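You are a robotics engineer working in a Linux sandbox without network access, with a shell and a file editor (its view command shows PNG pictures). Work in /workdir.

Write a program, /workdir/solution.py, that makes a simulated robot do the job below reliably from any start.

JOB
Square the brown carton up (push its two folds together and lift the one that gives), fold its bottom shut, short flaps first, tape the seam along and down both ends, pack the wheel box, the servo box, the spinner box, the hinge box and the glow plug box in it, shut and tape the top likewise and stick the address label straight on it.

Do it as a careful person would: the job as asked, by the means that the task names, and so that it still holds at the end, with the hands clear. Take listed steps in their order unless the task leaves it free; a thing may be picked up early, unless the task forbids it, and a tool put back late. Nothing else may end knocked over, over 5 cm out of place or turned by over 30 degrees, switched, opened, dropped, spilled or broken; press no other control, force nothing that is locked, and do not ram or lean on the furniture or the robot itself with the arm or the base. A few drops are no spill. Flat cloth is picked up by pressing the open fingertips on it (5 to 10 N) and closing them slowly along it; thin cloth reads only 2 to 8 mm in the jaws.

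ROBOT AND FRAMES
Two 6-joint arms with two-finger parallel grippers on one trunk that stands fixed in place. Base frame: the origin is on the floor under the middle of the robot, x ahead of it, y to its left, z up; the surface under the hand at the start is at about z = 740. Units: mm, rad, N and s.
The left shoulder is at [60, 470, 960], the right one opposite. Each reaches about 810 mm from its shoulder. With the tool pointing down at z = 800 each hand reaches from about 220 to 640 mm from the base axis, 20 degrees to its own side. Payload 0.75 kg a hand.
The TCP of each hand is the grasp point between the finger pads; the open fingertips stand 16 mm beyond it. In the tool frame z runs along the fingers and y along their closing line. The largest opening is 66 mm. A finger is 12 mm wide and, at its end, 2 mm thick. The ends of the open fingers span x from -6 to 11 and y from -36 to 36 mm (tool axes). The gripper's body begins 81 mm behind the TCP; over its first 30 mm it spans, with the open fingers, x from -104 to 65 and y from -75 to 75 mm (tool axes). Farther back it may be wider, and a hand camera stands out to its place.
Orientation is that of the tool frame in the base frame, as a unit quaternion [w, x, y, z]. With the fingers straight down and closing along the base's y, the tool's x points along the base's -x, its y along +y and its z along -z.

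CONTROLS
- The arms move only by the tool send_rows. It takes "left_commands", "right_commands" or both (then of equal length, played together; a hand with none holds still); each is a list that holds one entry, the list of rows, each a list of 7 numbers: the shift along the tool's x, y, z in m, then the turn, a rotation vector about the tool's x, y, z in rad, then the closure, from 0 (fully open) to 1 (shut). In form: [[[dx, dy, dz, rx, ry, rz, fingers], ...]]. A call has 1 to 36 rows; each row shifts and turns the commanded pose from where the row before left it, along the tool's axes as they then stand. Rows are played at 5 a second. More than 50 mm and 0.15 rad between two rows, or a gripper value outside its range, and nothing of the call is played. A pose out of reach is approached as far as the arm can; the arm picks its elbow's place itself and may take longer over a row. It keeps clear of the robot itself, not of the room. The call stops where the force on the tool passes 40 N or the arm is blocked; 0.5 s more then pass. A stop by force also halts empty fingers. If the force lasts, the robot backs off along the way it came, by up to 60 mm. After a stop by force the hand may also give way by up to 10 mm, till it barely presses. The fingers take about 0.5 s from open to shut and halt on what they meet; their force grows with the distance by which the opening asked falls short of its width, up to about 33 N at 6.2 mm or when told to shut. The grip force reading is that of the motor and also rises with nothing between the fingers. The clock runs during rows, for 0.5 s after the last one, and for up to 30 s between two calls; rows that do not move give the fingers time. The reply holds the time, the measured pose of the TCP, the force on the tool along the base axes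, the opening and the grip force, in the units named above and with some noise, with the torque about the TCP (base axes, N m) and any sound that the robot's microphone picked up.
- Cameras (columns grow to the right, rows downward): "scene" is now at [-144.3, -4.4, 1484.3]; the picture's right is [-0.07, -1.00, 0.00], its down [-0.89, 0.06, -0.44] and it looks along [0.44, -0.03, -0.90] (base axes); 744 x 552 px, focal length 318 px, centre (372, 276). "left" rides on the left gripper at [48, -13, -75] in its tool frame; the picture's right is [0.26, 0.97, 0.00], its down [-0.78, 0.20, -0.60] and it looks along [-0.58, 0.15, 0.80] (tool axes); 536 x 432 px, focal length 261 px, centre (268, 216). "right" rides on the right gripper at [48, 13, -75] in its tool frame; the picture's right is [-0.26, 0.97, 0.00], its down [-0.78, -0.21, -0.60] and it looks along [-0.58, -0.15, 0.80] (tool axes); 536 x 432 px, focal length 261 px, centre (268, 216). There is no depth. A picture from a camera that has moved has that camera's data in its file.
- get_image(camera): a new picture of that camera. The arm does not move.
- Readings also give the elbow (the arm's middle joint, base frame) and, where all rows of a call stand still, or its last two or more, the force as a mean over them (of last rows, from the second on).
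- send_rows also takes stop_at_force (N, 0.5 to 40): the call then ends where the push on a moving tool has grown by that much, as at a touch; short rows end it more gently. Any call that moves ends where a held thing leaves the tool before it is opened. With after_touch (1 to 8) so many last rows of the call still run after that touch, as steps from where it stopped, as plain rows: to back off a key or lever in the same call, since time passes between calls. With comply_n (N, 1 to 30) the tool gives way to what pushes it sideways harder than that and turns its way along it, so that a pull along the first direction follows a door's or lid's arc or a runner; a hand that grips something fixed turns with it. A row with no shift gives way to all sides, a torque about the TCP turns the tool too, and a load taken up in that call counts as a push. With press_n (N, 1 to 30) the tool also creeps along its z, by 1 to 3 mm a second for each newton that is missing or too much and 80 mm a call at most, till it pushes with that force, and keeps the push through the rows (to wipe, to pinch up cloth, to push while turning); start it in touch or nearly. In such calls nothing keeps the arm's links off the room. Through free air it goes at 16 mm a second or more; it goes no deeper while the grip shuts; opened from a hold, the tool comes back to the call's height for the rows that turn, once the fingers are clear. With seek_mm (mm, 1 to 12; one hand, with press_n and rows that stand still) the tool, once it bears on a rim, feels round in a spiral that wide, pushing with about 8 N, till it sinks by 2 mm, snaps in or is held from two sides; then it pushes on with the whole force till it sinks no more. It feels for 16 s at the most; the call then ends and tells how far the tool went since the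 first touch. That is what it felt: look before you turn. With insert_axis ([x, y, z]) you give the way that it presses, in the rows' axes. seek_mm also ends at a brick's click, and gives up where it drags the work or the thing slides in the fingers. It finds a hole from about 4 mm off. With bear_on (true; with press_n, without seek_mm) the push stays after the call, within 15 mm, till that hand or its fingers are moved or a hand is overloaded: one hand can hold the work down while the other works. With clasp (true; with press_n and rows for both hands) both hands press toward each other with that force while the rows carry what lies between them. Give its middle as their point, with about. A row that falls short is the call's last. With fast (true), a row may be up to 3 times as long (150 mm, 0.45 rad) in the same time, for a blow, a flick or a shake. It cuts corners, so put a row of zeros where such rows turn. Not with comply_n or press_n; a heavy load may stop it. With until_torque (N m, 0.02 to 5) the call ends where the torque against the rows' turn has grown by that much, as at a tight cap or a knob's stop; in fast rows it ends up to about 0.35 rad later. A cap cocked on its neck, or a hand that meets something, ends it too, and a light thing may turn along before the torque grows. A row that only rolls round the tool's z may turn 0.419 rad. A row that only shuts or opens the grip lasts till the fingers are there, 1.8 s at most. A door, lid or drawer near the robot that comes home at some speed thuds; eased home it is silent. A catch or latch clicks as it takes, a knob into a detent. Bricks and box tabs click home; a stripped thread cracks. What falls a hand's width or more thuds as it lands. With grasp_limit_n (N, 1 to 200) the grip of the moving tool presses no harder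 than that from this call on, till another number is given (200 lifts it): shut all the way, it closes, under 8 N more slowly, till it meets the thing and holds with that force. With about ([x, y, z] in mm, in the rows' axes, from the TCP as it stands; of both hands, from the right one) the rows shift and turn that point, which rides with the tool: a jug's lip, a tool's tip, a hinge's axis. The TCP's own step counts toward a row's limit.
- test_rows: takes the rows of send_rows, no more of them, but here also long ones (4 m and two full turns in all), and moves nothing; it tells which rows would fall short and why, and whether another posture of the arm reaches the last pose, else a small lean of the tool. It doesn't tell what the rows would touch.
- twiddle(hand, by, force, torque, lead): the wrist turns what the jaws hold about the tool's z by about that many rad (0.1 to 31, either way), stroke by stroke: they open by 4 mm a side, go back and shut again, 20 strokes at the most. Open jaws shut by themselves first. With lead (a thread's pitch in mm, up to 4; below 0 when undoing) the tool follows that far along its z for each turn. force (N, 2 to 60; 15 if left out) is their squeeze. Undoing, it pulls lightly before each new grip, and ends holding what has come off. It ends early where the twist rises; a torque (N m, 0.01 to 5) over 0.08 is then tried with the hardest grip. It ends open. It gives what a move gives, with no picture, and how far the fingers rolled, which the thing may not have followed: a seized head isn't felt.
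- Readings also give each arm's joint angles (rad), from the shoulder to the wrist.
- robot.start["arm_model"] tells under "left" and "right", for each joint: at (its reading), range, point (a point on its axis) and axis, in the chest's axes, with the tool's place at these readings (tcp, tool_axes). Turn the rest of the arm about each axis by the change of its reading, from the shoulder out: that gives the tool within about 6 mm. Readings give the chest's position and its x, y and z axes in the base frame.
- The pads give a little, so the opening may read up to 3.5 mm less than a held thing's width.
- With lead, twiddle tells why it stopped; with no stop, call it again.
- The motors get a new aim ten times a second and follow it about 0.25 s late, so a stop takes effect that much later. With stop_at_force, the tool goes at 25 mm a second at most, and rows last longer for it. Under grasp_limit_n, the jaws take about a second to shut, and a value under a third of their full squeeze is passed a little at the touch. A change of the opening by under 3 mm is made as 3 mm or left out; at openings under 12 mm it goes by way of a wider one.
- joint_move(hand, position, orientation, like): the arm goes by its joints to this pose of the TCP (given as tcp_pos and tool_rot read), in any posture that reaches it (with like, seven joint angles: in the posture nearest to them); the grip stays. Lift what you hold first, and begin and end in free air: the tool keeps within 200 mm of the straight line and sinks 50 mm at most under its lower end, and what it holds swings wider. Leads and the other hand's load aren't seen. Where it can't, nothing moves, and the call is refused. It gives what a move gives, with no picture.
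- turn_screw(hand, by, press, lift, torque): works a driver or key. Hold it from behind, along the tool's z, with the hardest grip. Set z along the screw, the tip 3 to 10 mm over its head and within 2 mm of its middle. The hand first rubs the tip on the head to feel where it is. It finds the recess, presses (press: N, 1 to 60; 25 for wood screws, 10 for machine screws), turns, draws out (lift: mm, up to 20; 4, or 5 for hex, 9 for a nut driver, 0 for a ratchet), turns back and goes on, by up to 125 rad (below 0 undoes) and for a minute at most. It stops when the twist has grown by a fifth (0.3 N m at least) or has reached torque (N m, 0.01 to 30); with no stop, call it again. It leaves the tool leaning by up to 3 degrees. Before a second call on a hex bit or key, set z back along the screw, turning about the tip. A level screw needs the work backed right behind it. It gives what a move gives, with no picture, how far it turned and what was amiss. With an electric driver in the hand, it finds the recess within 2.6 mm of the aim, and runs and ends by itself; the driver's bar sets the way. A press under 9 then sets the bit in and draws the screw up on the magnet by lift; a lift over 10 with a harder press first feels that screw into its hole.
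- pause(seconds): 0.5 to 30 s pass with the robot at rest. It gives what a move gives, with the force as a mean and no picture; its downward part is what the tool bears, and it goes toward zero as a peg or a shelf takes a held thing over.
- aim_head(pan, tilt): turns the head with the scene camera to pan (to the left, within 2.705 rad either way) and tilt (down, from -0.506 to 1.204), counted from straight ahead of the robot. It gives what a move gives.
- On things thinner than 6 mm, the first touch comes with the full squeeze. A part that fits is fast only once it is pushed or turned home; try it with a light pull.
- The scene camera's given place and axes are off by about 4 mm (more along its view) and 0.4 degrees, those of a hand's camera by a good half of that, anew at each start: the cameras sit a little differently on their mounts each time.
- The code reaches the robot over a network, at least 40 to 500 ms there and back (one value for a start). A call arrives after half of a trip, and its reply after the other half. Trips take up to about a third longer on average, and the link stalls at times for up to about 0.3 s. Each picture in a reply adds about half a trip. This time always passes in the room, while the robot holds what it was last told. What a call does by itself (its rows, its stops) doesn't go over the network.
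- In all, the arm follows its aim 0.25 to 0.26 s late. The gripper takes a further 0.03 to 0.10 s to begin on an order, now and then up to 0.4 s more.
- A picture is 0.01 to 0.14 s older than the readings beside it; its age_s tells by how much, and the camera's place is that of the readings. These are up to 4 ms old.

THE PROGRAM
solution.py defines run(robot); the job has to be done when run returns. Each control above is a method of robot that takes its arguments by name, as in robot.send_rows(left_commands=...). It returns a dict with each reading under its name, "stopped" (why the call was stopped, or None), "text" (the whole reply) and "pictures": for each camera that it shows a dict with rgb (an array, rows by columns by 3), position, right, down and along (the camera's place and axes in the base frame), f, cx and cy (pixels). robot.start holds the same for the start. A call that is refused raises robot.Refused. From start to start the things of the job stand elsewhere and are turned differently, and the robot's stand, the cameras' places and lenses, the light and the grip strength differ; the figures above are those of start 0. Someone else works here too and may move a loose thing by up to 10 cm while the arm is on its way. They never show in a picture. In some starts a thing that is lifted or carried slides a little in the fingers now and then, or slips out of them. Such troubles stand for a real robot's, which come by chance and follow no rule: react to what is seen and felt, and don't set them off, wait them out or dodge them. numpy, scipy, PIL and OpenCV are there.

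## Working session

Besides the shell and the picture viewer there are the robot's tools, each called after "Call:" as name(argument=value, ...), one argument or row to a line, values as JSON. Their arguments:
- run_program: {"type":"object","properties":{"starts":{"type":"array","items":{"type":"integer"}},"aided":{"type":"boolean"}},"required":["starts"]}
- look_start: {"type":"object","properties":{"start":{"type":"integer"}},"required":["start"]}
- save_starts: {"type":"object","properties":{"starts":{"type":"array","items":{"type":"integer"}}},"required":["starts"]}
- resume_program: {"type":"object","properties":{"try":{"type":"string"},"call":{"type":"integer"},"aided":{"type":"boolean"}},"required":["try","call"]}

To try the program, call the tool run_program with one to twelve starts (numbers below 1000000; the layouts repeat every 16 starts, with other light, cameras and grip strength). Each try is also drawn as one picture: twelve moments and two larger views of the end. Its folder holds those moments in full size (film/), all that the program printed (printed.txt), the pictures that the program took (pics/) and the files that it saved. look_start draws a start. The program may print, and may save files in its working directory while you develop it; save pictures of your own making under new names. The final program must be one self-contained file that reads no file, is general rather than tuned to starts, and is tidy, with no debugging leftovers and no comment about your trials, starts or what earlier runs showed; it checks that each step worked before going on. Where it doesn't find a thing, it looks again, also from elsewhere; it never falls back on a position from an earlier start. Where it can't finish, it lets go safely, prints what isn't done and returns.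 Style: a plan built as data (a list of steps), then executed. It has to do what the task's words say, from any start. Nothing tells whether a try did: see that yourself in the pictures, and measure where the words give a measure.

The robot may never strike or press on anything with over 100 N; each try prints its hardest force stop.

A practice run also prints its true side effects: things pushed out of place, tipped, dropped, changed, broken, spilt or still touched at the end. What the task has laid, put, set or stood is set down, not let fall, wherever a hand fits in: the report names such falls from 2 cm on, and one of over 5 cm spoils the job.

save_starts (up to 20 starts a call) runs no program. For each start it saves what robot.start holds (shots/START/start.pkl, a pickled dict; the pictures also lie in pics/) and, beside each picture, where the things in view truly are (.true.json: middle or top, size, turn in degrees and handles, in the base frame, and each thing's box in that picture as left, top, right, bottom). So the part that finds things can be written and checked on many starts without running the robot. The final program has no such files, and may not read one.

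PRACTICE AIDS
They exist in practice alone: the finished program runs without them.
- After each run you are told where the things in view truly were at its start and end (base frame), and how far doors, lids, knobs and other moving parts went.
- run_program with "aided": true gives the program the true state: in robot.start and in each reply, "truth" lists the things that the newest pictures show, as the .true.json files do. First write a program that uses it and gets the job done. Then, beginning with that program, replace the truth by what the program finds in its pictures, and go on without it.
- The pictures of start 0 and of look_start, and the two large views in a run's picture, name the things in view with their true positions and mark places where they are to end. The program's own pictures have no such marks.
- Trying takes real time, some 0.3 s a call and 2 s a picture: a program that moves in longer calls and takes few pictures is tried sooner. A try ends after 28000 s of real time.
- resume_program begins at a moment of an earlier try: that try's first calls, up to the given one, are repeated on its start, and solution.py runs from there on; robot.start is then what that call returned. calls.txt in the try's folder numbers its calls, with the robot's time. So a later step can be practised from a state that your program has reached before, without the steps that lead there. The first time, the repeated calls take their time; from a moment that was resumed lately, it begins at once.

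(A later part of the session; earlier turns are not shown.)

```bash
cd /workdir; cat src/20_sight.py src/30_finders.py
```

```text
# ---------------------------------------------------------------- pictures

class View:
    """A picture, where its camera truly was, and what stood in its way: balls (centres, radii) and boxes."""

    def __init__(self, picture, arm=None, balls=(np.zeros((0, 3)), np.zeros(0)), screens=(STAND,)):
        self.rgb = np.asarray(picture['rgb'], np.float32)
        self.focal, self.middle = picture['f'], vec(picture['cx'], picture['cy'])
        axes = Rotation.from_matrix(np.column_stack([picture['right'], picture['down'], picture['along']]))
        self.pose = self.told = pose(picture['position'], axes.as_matrix())
        self.arm, self.balls, self.screens = arm, balls, screens
        self.doubtful = np.zeros(self.rgb.shape[:2], np.float32)
        if arm:
            self.joints = arm.joints.copy()
            self.residue = inverse(arm.ideal(arm.joints)) @ arm.read_pose
            self.mount = inverse(arm.read_pose) @ self.told
            self.pose = self.placed(arm.errors)

    def placed(self, errors):
        """The camera's pose under a guess at its errors (those of its arm, if it rides on one)."""
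        if not self.arm:
            return self.told @ pose(errors[:3], rot(errors[3:]))
        mount = pose(self.mount[:3, 3] + errors[12:15], rot(errors[15:18]) @ self.mount[:3, :3])
        return self.arm.true(self.joints, errors) @ self.residue @ mount

    @property
    def eye(self):
        return self.pose[:3, 3]

    def project(self, points, camera=None):
        local = apply(inverse(self.pose if camera is None else camera), points)
        return local[..., :2] / np.maximum(local[..., 2:], 1) * self.focal + self.middle

    def onto(self, pixel, height):
        """The point at some height that shows in a pixel."""
        ray = self.pose[:3, :3] @ np.r_[(pixel - self.middle) / self.focal, 1]
        return self.eye + ray * (height - self.eye[2]) / ray[2]

    def sees(self, points, margin=4):
        """Which points lie inside the picture and are not hidden."""
        pixels = self.project(points)
        inside = ((pixels > margin) & (pixels < vec(*self.rgb.shape[1::-1]) - margin)).all(-1)
        centres, radii = self.balls[0] - self.eye, self.balls[1]
        far = norm(points - self.eye, axis=-1, keepdims=True)
        depth = (points - self.eye) / far @ centres.T
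        square = (centres ** 2).sum(1)
        blocked = (depth > 0) & (depth < far) & (square - depth ** 2 < radii ** 2) & (square > 2 * radii ** 2)
        return inside & ~blocked.any(-1) & ~self.screened(points) & (self.sample(pixels, self.doubtful) < 0.5)

    def screened(self, points):
        hidden = np.zeros(points.shape[:-1], bool)
        for frame, half in self.screens:
            eye = apply(inverse(frame), self.eye)
            rays = apply(inverse(frame), points) - eye + 1e-9
            low, high = (-half - 3 - eye) / rays, (half + 3 - eye) / rays
            enter, leave = np.minimum(low, high).max(-1), np.maximum(low, high).min(-1)
            hidden |= (enter < leave) & (enter > 0) & (enter < 1)
        return hidden

    def sample(self, pixels, image):
        """The image's values at an array of pixel places; zero outside it."""
        places = np.float32(np.clip(pixels - 0.5, -9, 9999)).reshape(1, -1, 2)
        parts = [cv2.remap(image, places[:, i:i + 30000], None, cv2.INTER_LINEAR)[0]
                 for i in range(0, places.shape[1], 30000)]
        return np.concatenate(parts or [image[0, :0]]).reshape(pixels.shape[:-1] + image.shape[2:])

    def at(self, points, image):
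        return self.sample(self.project(points), image)

    def covered_by(self, solids, margin=0):
        """1 for the pixels on which convex solids fall, or within some pixels of them."""
        mask = np.zeros(self.rgb.shape[:2], np.uint8)
        for pixels in np.clip(self.project(solids), -5000, 5000):
            cv2.fillConvexPoly(mask, cv2.convexHull(np.int32(pixels)), 1)
        return cv2.dilate(mask, np.ones((2 * margin + 1,) * 2, np.uint8))

    def profiles(self, pixels, normals, offsets, image):
        """The image along short lines through the pixels, smoothed a little across them."""
        lines = pixels[:, None] + normals[:, None] * offsets[..., None]
        return sum(self.sample(lines + k * normals[:, None, ::-1] * (1, -1), image) for k in (-1, 0, 1)) / 3

    def balance(self, grey):
        """Works out colour measures, given the colour that the bare bench has in this camera."""
        red, green, blue = np.moveaxis(cv2.GaussianBlur(self.rgb, (0, 0), 0.6) / np.float32(grey), 2, 0)
        self.light = (red + green + blue) / 3
        a, b = red - (green + blue) / 2, 0.866 * (green - blue)
        self.hue, self.saturation = deg(np.arctan2(b, a)), np.hypot(a, b) / (self.light + 0.08)
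        return self

    def tint(self, hue, spread, low, high):
        """0 to 1 for each pixel: how far its saturation goes from low to high, if it is near a hue (degrees)."""
        off = np.abs(wrap(self.hue - hue, 360))
        return np.float32(ramp(self.saturation, low, high) * ramp(off, 1.3 * spread, 0.7 * spread))


def ramp(values, low, high):
    return np.clip((values - low) / (high - low), 0, 1)


def peaks(scores, offsets):
    """For each row of scores, the offset of its peak and the score there (zero if the peak is at an end)."""
    rows, best = np.arange(len(scores)), scores.argmax(1)
    k = np.clip(best, 1, len(offsets) - 2)
    a, b, c = (scores[rows, k + d] for d in (-1, 0, 1))
    share = np.clip(0.5 * (a - c) / np.minimum(a - 2 * b + c, -1e-6), -1, 1)
    return offsets[k] + share * (offsets[1] - offsets[0]), np.where(best == k, b, 0)


def grid(xs, ys, z=0):
    return np.array([(x, y, z) for x in xs for y in ys], float)


def on_bench(x, y, yaw):
    return pose((x, y, BENCH), rot_z(yaw))


def plan_of(frame):
    return vec(*frame[:2, 3], yaw_of(frame[:3, 0]))


# ---------------------------------------------------------------- fitting shapes to pictures
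# A shape is an array of convex solids, each given by its corners.

SIGNS = np.array([(x, y, z) for x in (-1, 1) for y in (-1, 1) for z in (-1, 1)], float)


def cuboid(low, high):
    return (vec(*high) + low + SIGNS * (vec(*high) - low)) / 2


def outline(view, shape, count=150):
    """Points along a shape's outline, as weights on its corners, and the outward normals in the picture."""
    pixels = view.project(shape).reshape(-1, 2)
    hulls = [k * len(solid) + cv2.convexHull(np.float32(solid), returnPoints=False).ravel()
             for k, solid in enumerate(pixels.reshape(len(shape), -1, 2))]
    starts, ends = np.concatenate(hulls), np.concatenate([np.roll(hull, -1) for hull in hulls])
    runs = pixels[ends] - pixels[starts]
    lengths = norm(runs, axis=1) + 1e-9
    normals = runs[:, ::-1] * (1, -1) / lengths[:, None]
    spacing = max(1.5, cv2.arcLength(cv2.convexHull(np.float32(pixels)), True) / count)
    counts = np.round(lengths / spacing).astype(int)
    edge = np.repeat(np.arange(len(counts)), counts)
    share = np.concatenate([(np.arange(n) + 0.5) / max(n, 1) for n in counts])
    weights = np.zeros((len(edge), len(pixels)))
    weights[np.arange(len(edge)), starts[edge]], weights[np.arange(len(edge)), ends[edge]] = 1 - share, share
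    beside = view.project(weights @ shape.reshape(-1, 3)) + 0.2 * normals[edge]
    beyond = beside @ normals.T - (pixels[starts] * normals).sum(1)
    firsts = np.cumsum([0] + [len(hull) for hull in hulls[:-1]])
    free = (np.maximum.reduceat(beyond, firsts, axis=1) > 0).all(1)
    return weights[free], normals[edge][free]


def search(view, image, shape, frame, reach, yaws, step):
    """Shifts (by up to reach) and turns a shape's frame to where the image best shows it. Returns frame and score."""
    steps = np.arange(-reach, reach + 1e-6, step)
    shifts = grid(steps, steps)
    best = frame, 0
    for yaw in yaws:
        trial = turned(frame, yaw * Z, frame[:3, 3])
        weights, normals = outline(view, apply(trial, shape), 70)
        points = weights @ apply(trial, shape).reshape(-1, 3)
        out = 1.2 * step * normals @ view.pose[:3, :2].T
        places = points + shifts[:, None]
        falls = view.at(places - out, image) - view.at(places + out, image)
        scores = (falls * ~view.screened(places + out)).mean(1) if len(points) else np.zeros(1)
        if scores.max() > best[1]:
            best = shifted(trial, shifts[scores.argmax()]), scores.max()
    return best


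def edges_in(image):
    """A marker that finds where an image falls off near a shape's outline."""
    def mark(view, shape, reach):
        weights, normals = outline(view, shape)
        seen = view.sees(weights @ shape.reshape(-1, 3))
        weights, normals = weights[seen], normals[seen]
        if not seen.any():
            return weights, normals, normals, 0
        pixels = view.project(weights @ shape.reshape(-1, 3))
        offsets = np.arange(-reach - 2.5, reach + 2.51, 0.5)
        kernel = np.float32([[1, 2, 3, 3, 2, 0, -2, -3, -3, -2, -1]]) / 11
        falls = cv2.filter2D(view.profiles(pixels, normals, offsets, image), -1, kernel)[:, 5:-5]
        shift, fall = peaks(falls - 0.1 * (offsets[5:-5] / reach) ** 2, offsets[5:-5])
        pixels = pixels + normals * shift[:, None]
        inner, outer = (view.sample(pixels + k * normals, view.light) for k in (-3, 3))
        found = (fall > 0.25) & (inner > 0) & (outer > 0)
        return weights[found], normals[found], pixels[found], seen.sum()
    return mark


def adjust(sights, model, guess, spread, reaches):
    """Fits values so that shapes match pictures. A sight is a view and a marker; model(values) gives a camera pose
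    and a shape for each. Returns the values and, for each sight, how many marks agree and how many were in sight."""
    steps = np.zeros(len(guess))
    for reach in reaches:
        marks = []
        for (view, marker), (camera, shape) in zip(sights, model(guess + steps * spread)):
            view.pose = camera
            marks.append(marker(view, shape, reach))

        def misses(trial):
            placed = model(guess + trial * spread)
            return [((view.project(weights @ shape.reshape(-1, 3), camera) - pixels) * normals).sum(1)
                    for (view, _), (camera, shape), (weights, normals, pixels, _) in zip(sights, placed, marks)]

        def softened(trial):
            miss, scale = np.concatenate(misses(trial)), max(0.8, reach / 5)
            return np.r_[np.sign(miss) * scale * np.sqrt(np.log1p((miss / scale) ** 2)), 1.5 * trial]

        steps = least_squares(softened, steps, max_nfev=6).x
    return guess + steps * spread, np.array([((np.abs(miss) < 1.5).sum(), mark[3])
                                             for miss, mark in zip(misses(steps), marks)])


def fit(pictures, shape, guess, spread, reaches=(8, 5, 3, 3)):
    """Fits the values of a shape to (view, image) pairs. Returns them and the share of its outline borne out."""
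    def model(values):
        solids = shape(values)
        return [(view.pose, solids) for view, _ in pictures]

    sights = [(view, edges_in(image)) for view, image in pictures]
    values, counts = adjust(sights, model, vec(*guess), vec(*spread), reaches)
    return values, counts[:, 0].sum() / max(30, counts[:, 1].sum())


# ---------------------------------------------------------------- the carton
# Its frame lies in the middle of the walls: x along the seam, z toward the flaps that are worked on.

LENGTH, WIDTH, CARD = 220.0, 150.0, 3.5
LONG_HINGE, SHORT_HINGE, FLAP = 51.0, 47.0, 75.0
LYING = np.column_stack([Y, -Z, -X])
FLAT = rad(2)


def carton_shape(corner=PI / 2, upper=(0, 0, 0, 0), lower=(0, 0, 0, 0)):
    """Walls and flaps (on the sides +y, -x, -y, +x), each flap folded inward by its angle."""
    long, short = LENGTH * X, WIDTH * heading(corner)
    corners = np.array([long + short, short - long, -long - short, long - short]) / 2
    slabs = []
    for k in range(4):
        a, b = corners[k], corners[(k + 1) % 4]
        along, hinge = unit(b - a), SHORT_HINGE if k % 2 else LONG_HINGE
        out = vec(along[1], -along[0], 0)
        slabs.append((a - hinge * Z, b - a, 2 * hinge * Z, CARD * out))
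        for up, angle in ((Z, upper[k]), (-Z, lower[k])):
            c, s = np.cos(angle), np.sin(angle)
            slabs.append((a + hinge * up + 2 * along, b - a - 4 * along, FLAP * (c * up - s * out),
                          CARD * (c * out + s * up)))
    slabs = np.array(slabs)
    return slabs[:, :1] + (SIGNS + 1) / 2 @ slabs[:, 1:]


def lying(x, y, yaw, corner):
    """The frame of the carton as it lies on its front wall, bottom flaps toward the robot."""
    return on_bench(x, y, yaw) @ pose((CARD + WIDTH / 2 * np.sin(corner)) * Z, LYING)


def cardlike(view):
    return view.tint(35, 22, 0.08, 0.3) * np.float32(ramp(view.saturation, 0.92, 0.72))


class Carton:
    """A state of the carton: its stance ('lying', 'bottom up' or 'upright'), its place (x, y, yaw), the angle at its
    corners, and how far the flaps at its upper end are folded inward."""

    def __init__(self, stance, plan, corner=PI / 2, flaps=(0, 0, 0, 0)):
        self.stance, self.plan, self.corner, self.flaps = stance, vec(*plan), corner, vec(*flaps)
        self.base = on_bench(*plan)
        height = LONG_HINGE + (1 if stance == 'upright' else FLAP)
        self.frame = lying(*plan, corner) if stance == 'lying' else shifted(self.base, height * Z)
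        self.solids = carton_shape(corner, flaps, [PI / 2 if stance == 'upright' else 0] * 4)
        self.shape = apply(self.frame, self.solids)
        self.support = 0

    def but(self, **changes):
        return Carton(**{'stance': self.stance, 'plan': self.plan, 'corner': self.corner, 'flaps': self.flaps, **changes})

    @property
    def bounds(self):
        return block(self.solids.min((0, 1)), self.solids.max((0, 1)), self.frame)

    def fitted(self, view):
        """The like state that fits a picture best, with the share of its outline that the picture bears out."""
        def state(values):
            return Carton(self.stance, values[:3], values[3], values[4:])

        give = [0.002] * 5 if self.corner <= FLAT else [0.15] + [0.03] * 4 if self.stance == 'lying' else [0.08] + [0.25] * 4
        values, support = fit([(view, cardlike(view))], lambda v: state(v).shape,
                              np.r_[self.plan, self.corner, self.flaps], [15, 15, 0.15] + give, (10, 6, 4, 3))
        found = state(values).but(corner=self.corner) if self.corner <= FLAT else state(values)
        found.support = support
        return found

    def sought(self, view):
        """The same, for a carton that may have been moved."""
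        rough, _ = search(view, cv2.blur(cardlike(view), (5, 5)), apply(inverse(self.base), self.shape), self.base,
                          140, rad(np.arange(-48, 49, 6)), 7)
        return self.but(plan=plan_of(rough)).fitted(view)


def find_carton(view, likely):
    """The carton's state in a picture, given the states that it is likely to be in, or None."""
    found = max((guess.fitted(view) for guess in likely), key=lambda state: state.support)
    if found.support < 0.75:
        found = max([found] + [guess.sought(view) for guess in likely], key=lambda state: state.support)
    return found if found.support > 0.6 else None


# ---------------------------------------------------------------- the mat, by which all cameras are calibrated

MAT_HALF, LINE_HALF = vec(142, 207, 0), vec(140.7, 205.7, 0)
MAT = cuboid(-MAT_HALF, MAT_HALF)[None]
LINE = np.vstack([grid((-1, 1), np.linspace(-0.96, 0.96, 44)), grid(np.linspace(-0.95, 0.95, 30), (-1, 1))])
ARM_ERRORS = np.r_[0.02, 0.015, 0.015, 0.05, 0.04, 0.04, [4] * 3, [0.004] * 3, [2] * 3, [0.003] * 3]
HEAD_ERRORS = vec(4, 4, 7, 0.006, 0.006, 0.006)


def bluish(view):
    return view.tint(215, 40, 0.1, 0.3)


def white_line(view, points, reach):
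    """A marker that finds the mat's white line near the points where it is expected."""
    inward = -np.trunc(LINE) @ rot_z(yaw_of(points[1] - points[0]) - PI / 2).T
    pixels = view.project(points)
    runs = view.project(points + np.cross(inward, Z)) - pixels
    normals = runs[:, ::-1] * (1, -1) / (norm(runs, axis=1, keepdims=True) + 1e-9)
    scale = ((view.project(points + inward) - pixels) * normals).sum(1, keepdims=True)
    normals, beside = normals * np.sign(scale), np.maximum(2, 2.5 * np.abs(scale))
    offsets = np.arange(-reach, reach + 0.1, 0.5)
    on, inner, outer = (view.profiles(pixels, normals, offsets + k * beside, view.light) for k in (0, 1, -1))
    on_mat = view.profiles(pixels, normals, offsets + 1.6 * beside, bluish(view)) > 0.5
    shift, height = peaks((2 * on - inner - outer) / (on + 0.05) * on_mat * (on > np.maximum(inner, outer)), offsets)
    seen = view.sees(points, -reach)
    found = (height > 0.15) & seen
    return np.eye(len(points))[found], normals[found], (pixels + normals * shift[:, None])[found], seen.sum()


def bench_grey(views):
    """The colour of the bare bench in some views of one camera."""
    spots = grid(range(250, 600, 12), range(-650, 500, 12), BENCH)
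    colours = np.vstack([view.at(spots, view.rgb)[view.sees(spots)] for view in views])
    colours = colours[np.ptp(colours, axis=1) < 0.2 * colours.mean(1)]
    if len(colours) < 30:
        raise Trouble('a camera does not see the bench')
    light = colours.mean(1)
    return colours[(light >= np.percentile(light, 45)) & (light <= np.percentile(light, 75))].mean(0)


def find_mat(view):
    """The mat's rough frame in a picture of the head camera."""
    covered = np.maximum(bluish(view), 0.5 * cardlike(view))
    rough, _ = search(view, cv2.blur(covered, (5, 5)), MAT, on_bench(440, -80, 0), 220, rad(np.arange(-12, 13, 3)), 7)
    plan, support = fit([(view, bluish(view))], lambda p: apply(on_bench(*p), MAT), plan_of(rough), (30, 30, 0.1))
    if support < 0.15:
        raise Trouble('the packing mat is not to be seen')
    return on_bench(*plan)


def calibrate(views, mat, flat):
    """Fits the errors of all cameras and both arms so that the mat's line and the flat carton fall where the views
    show them. Returns the mat's frame, the errors by camera, and by camera how many marks agree."""
    shape, names = carton_shape(FLAT), [view.arm.side if view.arm else 'scene' for view in views]

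    def split(values):
        return {'scene': values[6:12], 'left': values[12:30], 'right': values[30:]}

    def model(values):
        line, carton = apply(on_bench(*values[:3]), LINE * LINE_HALF), apply(lying(*values[3:6], FLAT), shape)
        cameras = [view.placed(split(values)[name]) for view, name in zip(views, names)]
        return [(camera, part) for camera in cameras for part in (line, carton)]

    sights = [(view, marker) for view in views for marker in (white_line, edges_in(cardlike(view)))]
    values, counts = adjust(sights, model, np.r_[plan_of(mat), flat, np.zeros(42)],
                            np.r_[[10, 10, 0.02] * 2, HEAD_ERRORS, ARM_ERRORS, ARM_ERRORS], (32, 20, 10, 5, 3))
    agreeing = {name: counts[np.repeat(names, 2) == name, 0].sum() for name in set(names)}
    return on_bench(*values[:3]), split(values), agreeing
# ---------------------------------------------------------------- the boxes, the tape gun and the label

BOXES = {'hinge box': (vec(58, 40, 20), 45), 'glow plug box': (vec(56, 36, 22), 3), 'wheel box': (vec(92, 50, 26), 138),
         'servo box': (vec(62, 45, 30), 223), 'spinner box': (vec(56, 42, 40), 20)}  # size and hue

# The gun's frame lies in its handle: x toward the roller, y toward the roll, z up as it lies on the bench.
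ROLL_MIDDLE = vec(131, 27.3, 0)
ROLL = np.array([[ROLL_MIDDLE + 53.3 * heading(a) + z * Z for a in np.arange(32) * PI / 16 for z in (-25, 23)]])
HANDLE = np.array([[(x, s * y, k * z) for x in (-56, 70) for s in (1, -1) for k in (1, -1)
                    for y, z in ((10.5, 11.4), (6.5, 16.4))]])
GUN_HEIGHT = 29.0

# The label's frame lies in its middle, x toward its printed header.
LABEL_HALF, FEEDER_HEIGHT = vec(57, 38, 0), 74.0
LABEL_WHITE = cuboid((-57, -38, 0), (42.5, 38, 0))[None]
FEEDER = cuboid((-24, -58, -FEEDER_HEIGHT), (84, 58, -1.5))[None]


def densest(view, image, region, height, blur):
    """Where in a region (frame, half sizes) an image is fullest at some height over the bench, and how full."""
    frame, half = region
    xs, ys = (np.arange(-h, h + 1, 3) for h in half)
    points = apply(frame, grid(xs, ys)).reshape(len(xs), len(ys), 3) * (1, 1, 0) + (BENCH + height) * Z
    plan = cv2.GaussianBlur(view.at(points, image) * view.sees(points), (0, 0), blur / 3)
    return points.reshape(-1, 3)[plan.argmax()], plan.max()


def filled(view, image, middle, radius):
    """The convex patch that the image's marks span within some distance of a point, and its middle at that height."""
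    patch = np.zeros(image.shape, np.uint8)
    size = view.focal * radius / ((middle - view.eye) @ view.pose[:3, 2])
    cv2.circle(patch, view.project(middle).astype(int).tolist(), int(size), 1, -1)
    _, parts, stats, _ = cv2.connectedComponentsWithStats(patch * (image > 0.5))
    areas = stats[1:, cv2.CC_STAT_AREA]
    patch[:] = 0
    if len(areas):
        large = np.isin(parts, 1 + np.flatnonzero(areas > 0.1 * areas.max()))
        cv2.fillConvexPoly(patch, cv2.convexHull(cv2.findNonZero(np.uint8(large))), 1)
        middle = view.onto(np.argwhere(patch).mean(0)[::-1] + 0.5, middle[2])
    return cv2.GaussianBlur(np.float32(patch), (0, 0), 0.7), middle


def find_box(view, name, region, mat):
    """A box's frame on the bench and its size as it lies (length, width, height), or None."""
    size, hue = BOXES[name]
    image = view.tint(hue, 8, 0.28, 0.42) if hue < 90 else view.tint(hue, 20, 0.18, 0.3)
    if hue > 200:
        on_mat = (view.covered_by(apply(mat, MAT * 1.04), 4) > 0) & (image > 0.5)
        if on_mat.any():
            image[on_mat & (view.saturation < 1.45 * min(np.median(view.saturation[on_mat]), 0.45))] = 0
    middle, fullness = densest(view, image, region, size[2] * 0.7, 14)
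    if fullness < 0.12:
        return None
    middle = filled(view, image, middle, 0.8 * norm(size))[1]
    image, middle = filled(view, image, middle, 0.5 * norm(size) + 18)
    results = []
    for order, handicap in (((0, 1, 2), 0), ((0, 2, 1), 0.15), ((1, 2, 0), 0.15)):
        lie = size[list(order)]
        shape = cuboid(lie * (-0.5, -0.5, 0), lie * (0.5, 0.5, 1))[None]
        rough, _ = search(view, image, shape, on_bench(*middle[:2], 0), 21, rad(np.arange(0, 180, 10)), 3)
        plan, support = fit([(view, image)], lambda p: apply(on_bench(*p), shape), plan_of(rough), (10, 10, 0.2), (6, 3))
        results.append((support - handicap, on_bench(*plan), lie))
        if results[0][0] > 0.75:
            break
    support, frame, lie = max(results, key=lambda result: result[0])
    return (frame, lie) if support > 0.45 else None


def gun_sights(view):
    return [(view, edges_in(view.tint(31, 9, 0.5, 0.75))), (view, edges_in(view.tint(217, 18, 0.15, 0.4)))]


def find_gun(view, region):
    """The frame of the tape gun as it lies on the bench, or None."""
    hub, fullness = densest(view, view.tint(217, 18, 0.45, 0.65), region, 52, 24)
    if fullness < 0.4:
        return None
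    blue, yaws = view.tint(217, 18, 0.2, 0.4), rad(np.arange(-180, 180, 3))
    frames = [tool_at(hub - 23 * Z, rot_z(yaw), ROLL_MIDDLE) for yaw in yaws]
    spine = np.array([apply(frame, grid(range(-40, 61, 5), [0], 14)) for frame in frames])
    rough = plan_of(frames[np.argmax((view.at(spine, blue) * view.sees(spine)).sum(1))])

    def model(plan):
        frame = shifted(on_bench(*plan), GUN_HEIGHT * Z)
        return [(view.pose, apply(frame, ROLL)), (view.pose, apply(frame, HANDLE))]

    plan, counts = adjust(gun_sights(view), model, rough, vec(20, 20, 0.1), (16, 8, 4, 3) if view.arm else (5, 3, 2))
    if (counts[:, 0] < np.maximum(0.35 * counts[:, 1], 12)).any():
        return None
    return shifted(on_bench(*plan), GUN_HEIGHT * Z)


def whitish(view):
    return np.float32(ramp(view.light, 1.05, 1.55) * ramp(view.saturation, 0.3, 0.2))


def find_label(view, region):
    """The frame of the label as it lies on its feeder, or None."""
    dark, white = np.float32(ramp(view.light, 0.9, 0.6)), whitish(view)
    size = int(view.focal * 16 / norm(region[0][:3, 3] - view.eye)) // 2 * 2 + 1
    white = cv2.morphologyEx(white, cv2.MORPH_CLOSE, np.ones((size, size), np.uint8))
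    middle, fullness = densest(view, white, region, FEEDER_HEIGHT, 24)
    if fullness < 0.5:
        return None
    rough, _ = search(view, white, LABEL_WHITE, pose(middle), 36, rad(np.arange(-36, 37, 4)), 3)

    def model(plan):
        frame = shifted(on_bench(*plan), FEEDER_HEIGHT * Z)
        return [(view.pose, apply(frame, LABEL_WHITE)), (view.pose, apply(frame, FEEDER))]

    sights = [(view, edges_in(white)), (view, edges_in(dark))]
    plan, counts = adjust(sights, model, plan_of(rough), vec(10, 10, 0.1), (8, 4, 3) if view.arm else (4, 2))
    return shifted(on_bench(*plan), FEEDER_HEIGHT * Z) if counts[0, 0] > max(0.6 * counts[0, 1], 20) else None
```

```bash
cd /workdir; cat src/40_cell.py src/50_carton.py
```

```text
# ---------------------------------------------------------------- the robot with what it knows of the bench

HEAD_PAN, HEAD_TILT = -0.1, 0.9
FRONT_EDGE, LEFT_EDGE, LEAFLET_FOOT = -170, 595, 145  # in the mat's frame

# From where (x, y, z) a hand's camera looks at which point (x, y) of the mat, y toward the arm's own side, and
# the camera's roll in degrees. They differ so that every joint's zero shows.
OUTLOOKS = [(-110, 150, 290, 30, 50, -160), (-180, 330, 310, -90, 200, -140), (-40, 340, 230, -90, 90, -70),
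            (-170, 190, 240, -10, 80, -50), (-130, 190, 280, -40, 190, 50), (-110, 120, 300, -50, 30, 80),
            (-170, 350, 270, 10, 200, 70), (-30, 380, 280, 10, 30, 120)]


class Cell(Body):
    """Looks for the things of the job and remembers where they are."""

    def __init__(self, robot):
        super().__init__(robot)
        self.mounts = {arm: View(robot.start['pictures'][arm.side], arm).mount for arm in self.arms}
        self.head_errors = np.zeros(6)
        self.greys = {}
        self.doubtful = self.mat = self.carton = self.gun = self.label = None
        self.boxes = {}  # those on the bench: frame and size as they lie
        self.grasp = None  # the tool's pose in the frame of what a hand holds
        self.tape_begun = False

    def leaflet(self, thickness):
        return block((0, -210, 0), (thickness, 210, 320), self.mat @ pose((LEAFLET_FOOT, 20, 0), rot_y(0.42)))

    def surroundings(self):
        known = super().surroundings()
        if self.mat is not None:
            known['leaflet'] = self.leaflet(80)
            known['wall'] = block((275, -1500, 0), (600, 1500, 1500), self.mat)
            known['side table'] = block((-400, -1400, 0), (300, -660, 110), self.mat)
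        if self.carton:
            known['carton'] = self.carton.bounds
        if self.gun is not None and self.right.held != 'tape gun':
            known['gun handle'] = block((-58, -12, -GUN_HEIGHT), (80, 12, 18), self.gun)
            known['gun head'] = block((76, -46, -GUN_HEIGHT), (250, 82, 27), self.gun)
        if self.label is not None:
            known['feeder'] = block(FEEDER[0, 0], FEEDER[0, -1], self.label)
            known['label'] = block(-LABEL_HALF - Z, LABEL_HALF + Z, self.label)
        for name, (frame, lie) in self.boxes.items():
            known[name] = block(lie * (-0.5, -0.5, 0), lie * (0.5, 0.5, 1), frame)
        return known

    def look(self, arm=None):
        """A view from an arm's camera, or from the head."""
        camera = arm.side if arm else 'scene'
        picture = self.call('get_image', camera=camera)['pictures'][camera]
        centres, radii = zip(*(each.balls(each.joints) for each in self.arms))
        view = View(picture, arm, (np.vstack(centres), np.concatenate(radii)))
        if self.mat is not None:
            view.screens = (STAND, self.leaflet(20))
        if not arm:
            view.pose = view.placed(self.head_errors)
            view.doubtful = view.doubtful if self.doubtful is None else self.doubtful
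        return view.balance(self.greys[camera]) if camera in self.greys else view

    def camera_at(self, arm, eye, target, roll):
        """The tool pose from which the hand's camera looks at a target."""
        return pose(eye, tool_axes(target - eye, y=heading(roll))) @ inverse(self.mounts[arm])

    def park(self, *arms):
        """Takes empty hands up and to the sides, out of the head's view of the bench."""
        spots = {arm: [pose((330, -arm.sign * 420, 1080), tool_axes(-Z, x=x)) for x in (-X, arm.sign * Y, X)]
                 for arm in arms or self.arms if not arm.held and gap(arm.goal, pose((330, -arm.sign * 420, 1080)))[0] > 5}
        self.visit(spots)

    def find(self, name, finder, arm, near):
        """What a finder makes of the head's view; failing that, with the hands out of the way; failing that, of an
        arm's views from several sides of a point."""
        def views():
            yield self.look()
            self.park()
            yield self.look()
            toward = yaw_of(arm.shoulder - near)
            for turn in (0, 0.8, -0.8):
                eye = near + 130 * heading(toward + turn) + 300 * Z
                if not arm.held and self.visit({arm: [self.camera_at(arm, eye, near, toward + turn + roll)
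                                                      for roll in (PI, 2, -2, 0)]}, {arm: FULL_OPENING}):
                    yield self.look(arm)

        for view in views():
            found = finder(view)
            if found is not None:
                return found
        raise Trouble(f'the {name} is not to be seen')

    def see_carton(self, *others):
        """Finds the carton, which is about as it is taken to be, or in one of some other states."""
        self.carton = self.find('carton', lambda view: find_carton(view, (self.carton, *others)),
                                self.right, self.carton.base[:3, 3])
        return self.carton

    def carton_stays(self):
        """Whether the carton is still where it was last seen; if not, it is found again."""
        seen = self.carton.fitted(self.look())
        distance, angle = gap(seen.frame, self.carton.frame)
        if seen.support > 0.55 and distance < 7 and angle < 0.07:
            return True
        self.park()
        self.see_carton()
        return False

    def box_in(self, view, name, region):
        if self.carton:
            view.doubtful = np.maximum(view.doubtful, view.covered_by(self.carton.shape, 3))
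        return find_box(view, name, region, self.mat)

    def see_box(self, name, view=None):
        region = self.mat @ pose((60, 200, 0)), (260, 420)
        self.boxes[name] = (view and self.box_in(view, name, region)) or self.find(
            name, lambda seen: self.box_in(seen, name, region), self.left, apply(self.mat, (0, 380, 0)))

    def see_gun(self):
        region = self.mat @ pose((90, -440, 0)), (200, 170)
        self.gun = self.find('tape gun', lambda view: find_gun(view, region), self.right, region[0][:3, 3])

    def see_label(self):
        region = self.mat @ pose((120, -320, 0)), (170, 100)
        self.label = self.find('label', lambda view: find_label(view, region), self.right, region[0][:3, 3])

    def approach(self, arms, make, options, width, shared=choices(), stays=None, touched=('carton',)):
        """Swings to the start of the best ways and looks whether the thing to be handled (the carton, unless another
        look is given) stays where it was. Plans anew if not. Returns the ways, with their runs brought up to date."""
        for _ in range(3):
            ways = self.choose(arms, make, options, width, self.obstacles(*touched), shared)
            self.swing(ways, {arm: width for arm in arms if not arm.held})
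            if (stays or self.carton_stays)():
                return {arm: way._replace(run=make(arm, **way.option)) for arm, way in ways.items()}
        raise Trouble(f'the {touched[0]} keeps turning up elsewhere')

    def back_off(self):
        """After a mishap: empty hands let go of what they touch and all hands rise into free air."""
        for arm in self.arms:
            if not arm.held and 1 < arm.width < 40:
                self.grip({arm: arm.width + 20})
            for back, up in ((0, 0), (40, 60), (0, 60), (60, 10)):
                route = [shifted(arm.goal, up * Z - back * arm.goal[:3, 2])]
                if (back or up or arm.goal[2, 3] > 1030) and arm.follow(route):
                    self.move({arm: route}, speed=80)
                    break
            self.anchor(arm)


def survey(cell):
    """Finds the mat and the flat carton, and calibrates the cameras and arms by them."""
    for arm in cell.arms:
        cell.anchor(arm)
    cell.call('aim_head', pan=HEAD_PAN, tilt=HEAD_TILT)
    cell.park()
    scene = cell.look()
    cell.greys['scene'] = bench_grey([scene])
    cell.mat = find_mat(scene.balance(cell.greys['scene']))
    cell.carton = Carton('lying', plan_of(cell.mat), FLAT)
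    if cell.carton.sought(scene).support < 0.5:
        raise Trouble('the flat carton is not to be seen')
    cell.carton = cell.carton.sought(scene)
    views = []
    for x, y, z, to_x, to_y, roll in OUTLOOKS:
        spots = {arm: [cell.camera_at(arm, apply(cell.mat, (x, -arm.sign * y, z)),
                                      apply(cell.mat, (to_x, -arm.sign * to_y, 0)), -arm.sign * rad(roll))]
                 for arm in cell.arms}
        views += [cell.look(arm) for arm in cell.visit(spots)]
    for arm in cell.arms:
        cell.greys[arm.side] = bench_grey([view for view in views if view.arm is arm])
    views = [scene] + [view.balance(cell.greys[view.arm.side]) for view in views]
    cell.mat, errors, agreeing = calibrate(views, cell.mat, cell.carton.plan)
    if agreeing['scene'] < 80 or min(agreeing[arm.side] for arm in cell.arms) < 400:
        raise Trouble('the cameras do not agree on the mat')
    cell.head_errors = errors['scene']
    for arm in cell.arms:
        arm.errors = errors[arm.side]
    cell.park()


def find_things(cell):
    """Finds the things of the job, and notes what else looks like card to the head."""
    scene = cell.look()
    cell.see_carton()
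    for name in BOXES:
        cell.see_box(name, scene)
    cell.see_gun()
    cell.see_label()
    drawings = (cardlike(scene) > 0.3) & (scene.covered_by(cell.carton.shape, 4) == 0)
    drawings &= scene.covered_by(apply(cell.leaflet(20)[0], SIGNS * cell.leaflet(20)[1])[None]) > 0
    cell.doubtful = np.float32(cv2.dilate(np.uint8(drawings), np.ones((7, 7), np.uint8)))
# ---------------------------------------------------------------- shaping and moving the carton

TIP = vec(2.5, 0, 17)  # the middle of the shut fingertips in the tool frame
SHORT, LONG = [1, 3], [0, 2]


def taping_place(cell):
    """Where the right arm can run the gun over the carton, clear of the leaflet and of the bench's front edge."""
    return vec(np.clip(380, cell.mat[0, 3] - 75, cell.mat[0, 3] - 20), -90, rad(135))


def packing_place(cell):
    """Where the left arm can reach all over the carton's floor."""
    x = np.clip(355, cell.mat[0, 3] - 85, cell.mat[0, 3] - 20)
    shoulder = cell.left.shoulder
    return vec(x, shoulder[1] - np.sqrt(540 ** 2 - (x - shoulder[0]) ** 2), rad(67))


# Squaring up: the angle at the left fold, how far the tips press in, the share of the sideways shift, the speed.
OPENING = [(2, -8, 0, 40), (2, -8, 0, 40), (2, 18, 0, 25), (2, 18, 0, 25), (17, 16, 0, 40), (17, 16, 0, 40),
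           (25, 10, 0, 80), (35, 5, 0.15, 80), (45, 3, 0.35, 80), (60, 2, 0.7, 80), (75, 2, 1, 80), (90, 2, 1, 80)]
# Card springs back, so it is then bent on past square by raising the left fold about the bottom right one.
OVERBENDING = [0, 10, 20, 30, 40, 46]


def opening_keys(carton):
    start = deg(carton.corner)
    return OPENING if start < 8 else [(start, -8, 0, 40), (start, 6, 0, 30)] + [k for k in OPENING if k[0] > start + 5]


def squaring(cell):
    """A maker of runs for the two shut hands. They feel for the bench beside the folds, push the folds together,
    raise the right one and bend the carton on. The level corrects a hand's height."""
    def push_on_the_folds(arm, offset, skew, facing, level=0):
        carton = cell.carton
        frame = carton.base @ pose((0, (WIDTH * np.cos(carton.corner) - LENGTH) / 2, 0))
        shift = np.clip(apply(frame, LENGTH / 2 * Y)[1] - max(-85, cell.mat[1, 3] - 70), -50, 110)

        def tip(left, right):
            y, z, tilt = left if arm is cell.left else right
            along = rot_z(rad(skew)) @ vec(0, arm.sign * np.sin(rad(tilt)), -np.cos(rad(tilt)))
            return frame @ tool_at(vec(offset, y, z + level), tool_axes(along, x=facing * heading(rad(skew))),
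                                   TIP + 2 * arm.sign * facing * Y)

        def opened(angle, press, share):
            fold = vec(-share * shift - WIDTH * np.cos(rad(angle)), CARD + WIDTH * np.sin(rad(angle)))
            push = press * unit(vec(LENGTH - share * shift, CARD) - fold) + (0, 2 * (angle < 20))
            return tip((LENGTH - share * shift - press, np.interp(angle, (17, 30, 45), (1.5, 5, 9)),
                        np.interp(angle, (60, 90), (31, 43))), (*(fold + push), np.interp(angle, (45, 90), (40, 55))))

        def bent(angle, out=0, up=0):
            return tip((LENGTH * np.cos(rad(angle)) + 1.5 + out - shift, LENGTH * np.sin(rad(angle)) + 17.5 + up,
                        np.interp(angle, (0, 20), (45, 60))), (-1.5 - out - shift, WIDTH + 4.5 + 0.6 * up, 60))

        side, rise = -WIDTH * np.cos(carton.corner) - 12, WIDTH * np.sin(carton.corner)
        heights = ((60, 60), (-4, -4), (7, 16)) if carton.corner < rad(8) else [(z, z + rise) for z in (60, 7, 7)]
        run = [tip((LENGTH + 12, left, 31), (side, right, 40)) for left, right in heights]
        run += [opened(*key[:3]) for key in opening_keys(carton)]
        run += [bent(angle) for angle in OVERBENDING + OVERBENDING[-2:0:-1]]
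        return run + [bent(2, 3, -4), bent(0, 20, 6), bent(0, 50, 46)]

    return push_on_the_folds


SQUARING_OPTIONS = choices(facing=(1, -1), skew=(0, -15, 15, -30, 30))
SQUARING_SHARED = choices(offset=(0, -18, 18, -34, 34))


def square_up(cell):
    make = squaring(cell)
    ways = cell.approach(cell.arms, make, SQUARING_OPTIONS, 0, SQUARING_SHARED)
    cell.move(legs(ways, 1, 2), speed=60, dwell=2)
    runs = {}
    for arm, way in ways.items():
        touch = apply(arm.at, TIP + 2 * arm.sign * way.option['facing'] * Y)[2] - BENCH - 2.2
        runs[arm] = make(arm, **way.option, level=np.clip(touch, -6, 8) if cell.carton.corner < rad(8) else 0)
    speeds = [60] + [key[3] for key in opening_keys(cell.carton)] + [50, 50, 50, 70, 70, 70]
    middle = np.mean([apply(run[-2], TIP) for run in runs.values()], 0)
    middle -= ways[cell.left].option['offset'] * cell.carton.base[:3, 0]
    cell.move({arm: run[2:2 + len(speeds)] for arm, run in runs.items()}, speeds)
    cell.carton = Carton('lying', (*middle[:2], cell.carton.plan[2]), rad(86))
    cell.wait(16)
    cell.move({arm: run[2 + len(speeds):] for arm, run in runs.items()}, speed=85)


def is_squared(cell):
    return cell.see_carton(*(cell.carton.but(corner=corner) for corner in (1.1, 0.7, 0.35, FLAT))).corner > rad(78)


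def stand_up(cell):
    """The right hand pinches the upper flap at the lying carton's mouth and tips it up about its far lower edge."""
    if cell.carton.stance != 'lying':
        return shift_carton(cell, taping_place(cell))
    arm, place = cell.right, taping_place(cell)

    def lift_by_the_flap(_, tilt, swerve, facing):
        carton = cell.carton
        side = WIDTH / 2 * heading(carton.corner)
        edge, pinch = side + vec(0, CARD, -126), -side + vec(10, -CARD / 2, 110)
        first, last = apply(carton.frame, edge), apply(carton.but(stance='bottom up', plan=place).frame, edge)
        room = cell.mat[0, 3] + LEAFLET_FOOT - first[0]

        def raised(angle, lift):
            share = ramp(angle, np.interp(room, (20, 70), (8, 28)), 85)
            yaw = rot_z(carton.plan[2] + share * (place[2] - PI / 2 - carton.plan[2]))
            held = tool_at(first + share * (last - first) + lift * Z, yaw @ rot_y(rad(angle)) @ LYING, edge)
            hand = yaw @ rot_y(rad(max(angle, tilt)))
            return pose(apply(held, pinch), hand @ tool_axes(heading(rad(swerve)), y=facing * Z))

        grasp, end = raised(0, 0), raised(90, 0)
        return ([shifted(grasp, -50 * grasp[:3, 2]), grasp] + [raised(angle, 10) for angle in range(15, 91, 15)]
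                + [end, shifted(end, -60 * end[:3, 2])])

    ways = cell.approach([arm], lift_by_the_flap, choices(tilt=(15, 25, 35), swerve=(20, 10, 30), facing=(1, -1)), 44)
    cell.move(legs(ways, 1, 2), speed=80)
    cell.grip({arm: 0})
    if not 1 < arm.width < 6:
        raise Trouble('the fingers have missed the flap')
    cell.move(legs(ways, 2, -1), speed=[150] * 6 + [50])
    cell.carton = cell.carton.but(stance='bottom up', plan=place, flaps=(0, 0, 0, 0))
    cell.grip({arm: 30})
    cell.move(legs(ways, -1))


def stands_at(cell, place):
    return norm(cell.carton.plan[:2] - place[:2]) < 22 and abs(wrap(cell.carton.plan[2] - place[2])) < rad(9)


def is_stood_up(cell):
    fallen = cell.carton.but(stance='lying', plan=cell.carton.plan - (0, 0, PI / 2))
    return cell.see_carton(fallen).stance != 'lying' and stands_at(cell, taping_place(cell))


def shift_carton(cell, place):
    """Both hands pinch the upright short flaps and slide the carton to a place."""
    def carry_by_the_flaps(arm, facing, lean):
        def pinch(frame, up=0):
            axes = rot_z(cell.carton.corner - PI / 2) @ tool_axes(-Z - np.tan(rad(lean)) * Y, y=facing * X)
            return frame @ pose((-arm.sign * (LENGTH + CARD) / 2, 0, 108 + up), axes)

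        first, last = cell.carton.frame, cell.carton.but(plan=place).frame
        return ([pinch(first, 55), pinch(first)] + [pinch(blend(first, last, k / 4), 4) for k in range(5)]
                + [pinch(last), pinch(last, 55)])

    ways = cell.approach(cell.arms, carry_by_the_flaps, choices(facing=(1, -1), lean=(0, 15, -15)), 40)
    cell.move(legs(ways, 1, 2), speed=100)
    cell.grip(dict.fromkeys(cell.arms, 0))
    if not all(1 < arm.width < 6 for arm in cell.arms):
        raise Trouble('the fingers have missed a flap')
    cell.move(legs(ways, 2, -1), speed=80)
    cell.carton = cell.carton.but(plan=place)
    cell.grip(dict.fromkeys(cell.arms, 30))
    cell.move(legs(ways, -1))


def on_flap(out, angle, radius, off=0):
    """A point off a flap's outer face in the carton's frame, given the side it is on and its fold in degrees."""
    hinge = out * (LENGTH / 2, WIDTH / 2, 0) + (SHORT_HINGE if out[0] else LONG_HINGE) * Z
    c, s = np.cos(rad(angle)), np.sin(rad(angle))
    return hinge + radius * (c * Z - s * out) + (CARD + off) * (c * out + s * Z)


def leading_edge(tilt, angle, facing):
    """The edge of the fingertips that meets a flap which is folded by an angle, with the hand tilted outward."""
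    return TIP + 8.5 * facing * np.interp(tilt + angle, (80, 100), (1, -1)) * X


def with_flaps(carton, which, angle):
    flaps = carton.flaps.copy()
    flaps[which] = rad(angle)
    return carton.but(flaps=flaps)


# The flap's angle, the tips' distance from its crease, the hand's outward tilt, the tips' distance from its face.
FIRST_FOLD = [(0, 95, 35, 30), (0, 60, 35, 22), (0, 60, 35, 0), (15, 60, 35, 0), (30, 58, 35, 0), (60, 50, 30, 0),
              (90, 40, 25, 0), (115, 34, 20, 0), (135, 30, 18, 0), (90, 40, 25, 0), (45, 75, 25, 45)]
DEEP_FOLD = [(55, 60, 20, 60), (75, 58, 20, 3), (90, 55, 17, 0), (110, 55, 16, 0), (130, 55, 13, 0),
             (145, 55, 8, 0), (160, 55, 3, 0), (172, 55, 0, 0)]


def fold_short_flaps(cell, deepest, hold):
    """Folds the short flaps in, and so far down into the carton that they spring back no higher than level."""
    def first_fold(arm, facing, ease):
        out = -arm.sign * X
        return [cell.carton.frame @ tool_at(on_flap(out, angle, radius, off),
                                            tool_axes(-Z - np.tan(rad(tilt - ease)) * out, x=-facing * out),
                                            leading_edge(tilt - ease, angle, facing))
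                for angle, radius, tilt, off in FIRST_FOLD]

    def deep_fold(arm, side):
        out = -arm.sign * X
        return [cell.carton.frame @ tool_at(on_flap(out, min(angle, deepest), radius, off) + 25 * side * Y,
                                            tool_axes(0.4 * side * Y - Z - np.tan(rad(tilt)) * out, x=-side * Y),
                                            TIP + 8.5 * X)
                for angle, radius, tilt, off in DEEP_FOLD]

    if cell.carton.flaps[SHORT].min() < rad(40):
        ways = cell.approach(cell.arms, first_fold, choices(facing=(1, -1), ease=(0, 6, 12)), FULL_OPENING)
        cell.move(legs(ways, 1, 3), speed=100)
        cell.move(legs(ways, 3), speed=[45] * 6 + [80, 120])
        cell.carton = with_flaps(cell.carton, SHORT, 53)
        cell.see_carton()
    ways = cell.approach(cell.arms, deep_fold, choices(side=(1, -1)), 0)
    cell.move(legs(ways, 1), speed=[80] * 5 + [40] * 2)
    cell.wait(hold)
    cell.carton = with_flaps(cell.carton, SHORT, 92)
    cell.move({arm: way.run[-2::-1] for arm, way in ways.items()}, speed=90)


def short_flaps_are_in(cell, *_):
    return cell.see_carton().flaps[SHORT].min() > rad(75)


def fold_long_flaps(cell):
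    def long_fold(arm, facing, tilt, lean):
        out = arm.sign * Y
        start = min(deg(cell.carton.flaps[0 if arm is cell.right else 2]), 30)
        keys = [(start, 100, 30), (start, 62, 20)] + [(start + share * (60 - start), 60 - 8 * share, 0)
                                                     for share in (0, 0.25, 0.5, 0.75, 1)]
        keys += [(80, 48, 0), (97, 48, 0), (45, 55, 15), (20, 100, 25)]
        tilt, lean = (40 - tilt, lean) if arm is cell.right else (22 - tilt / 2, 45 + lean)
        axes = tool_axes(-Z - np.tan(rad(tilt)) * out - np.tan(rad(lean)) * X, x=-facing * out)
        return [cell.carton.frame @ tool_at(on_flap(out, *key), axes, leading_edge(tilt, key[0], facing)) for key in keys]

    ways = cell.approach(cell.arms, long_fold, choices(facing=(1, -1), tilt=(3, 10, 18), lean=(0, -10, -20)), 0)
    cell.move(legs(ways, 1, -2), speed=[100, 60] + [50] * 4 + [40] * 2, dwell=8)
    cell.carton = with_flaps(cell.carton, LONG, 46)
    cell.move(legs(ways, -2), speed=[80, 120])


def long_flaps_are_in(cell):
    return cell.see_carton().flaps[LONG].min() > rad(30)


def spread_long_flaps(cell):
    """Bends the long flaps outward, to make room for a hand in the carton."""
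    def push_outward(arm, facing, lean):
        out = -arm.sign * Y
        keys = [(0, 115, 22), (0, 58, 22), (0, 58, 4), (20, 58, 3), (40, 58, 2), (60, 58, 0), (80, 58, 0), (95, 58, 0),
                (95, 58, 0), (95, 58, 0), (70, 58, 0), (45, 62, 10), (15, 125, 10)]
        return [cell.carton.frame @ tool_at(
            on_flap(out, -angle, radius, -CARD - off),
            tool_axes(arm.sign * np.tan(rad(lean)) * X - Z - np.interp(angle, (60, 120), (0.16, 0)) * out,
                      x=facing * arm.sign * X), TIP) for angle, radius, off in keys]

    ways = cell.approach(cell.arms, push_outward, choices(lean=(28, 22, 34), facing=(1,)), 0)
    cell.move(legs(ways, 1), speed=[80] * 6 + [40] * 3 + [100] * 3)
    cell.carton = with_flaps(cell.carton, LONG, -50)


def long_flaps_are_out(cell):
    return cell.see_carton(with_flaps(cell.carton, LONG, -10)).flaps[LONG].max() < rad(-36)


# Turning over: the share of the way, the roll, the height of the grip, the hands' tilt, how far they press, the speed.
TURNING = [(0, 0, 152, 33, -45, 0), (0, 0, 108, 33, -8, 100), (0, 0, 108, 33, 10, 30), (0, 0, 108, 33, 10, 30),
           (0.1, 0, 170, 25, 10, 100), (0.2, 20, 200, 20, 10, 100), (0.3, 50, 205, 12, 10, 120),
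           (0.4, 90, 205, 0, 10, 120), (0.5, 130, 205, -12, 10, 120), (0.7, 160, 200, -22, 10, 120),
           (0.9, 180, 160, -28, 10, 120), (1, 180, 108, -33, 10, 100), (1, 180, 80, -33, 10, 40),
           (1, 180, 80, -33, -12, 30)]
DIAGONAL = np.arctan2(WIDTH / 2 + CARD, LENGTH / 2 + CARD)


def turn_over(cell):
    """Open fingers take two opposite corners between them, and roll the carton over about that diagonal."""
    place = packing_place(cell)
    if cell.carton.stance == 'upright':
        return shift_carton(cell, place)

    def roll_over(arm, direction):
        first, last = cell.carton.plan - (0, 0, DIAGONAL), place + (0, 0, DIAGONAL)
        out, run = -arm.sign * X, []
        for share, roll, height, tilt, press, _ in TURNING:
            frame = on_bench(*(first + share * (last - first))) @ pose(height * Z, rot_x(direction * rad(roll)))
            axes = tool_axes(-Z * np.tan(rad(tilt)) - out, x=Z)
            run.append(frame @ tool_at((107.4 - press) * out - arm.sign * 12.4 * Y, axes,
                                       TIP + np.interp(tilt, (-10, 10), (-8.5, 8.5)) * X))
        return run + [shifted(run[-1], -70 * run[-1][:3, 2])]

    ways = cell.approach(cell.arms, roll_over, choices(), FULL_OPENING, choices(direction=(1, -1)))
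    cell.move(legs(ways, 1), speed=[key[5] for key in TURNING[1:]] + [80])
    cell.carton = Carton('upright', place, PI - cell.carton.corner)


def is_upright(cell):
    unturned = Carton('bottom up', taping_place(cell), flaps=[PI / 2] * 4)
    return cell.see_carton(unturned).stance == 'upright' and stands_at(cell, packing_place(cell))


def bring_to_taping(cell):
    shift_carton(cell, taping_place(cell))


def is_at_taping(cell):
    cell.see_carton()
    return stands_at(cell, taping_place(cell))
```

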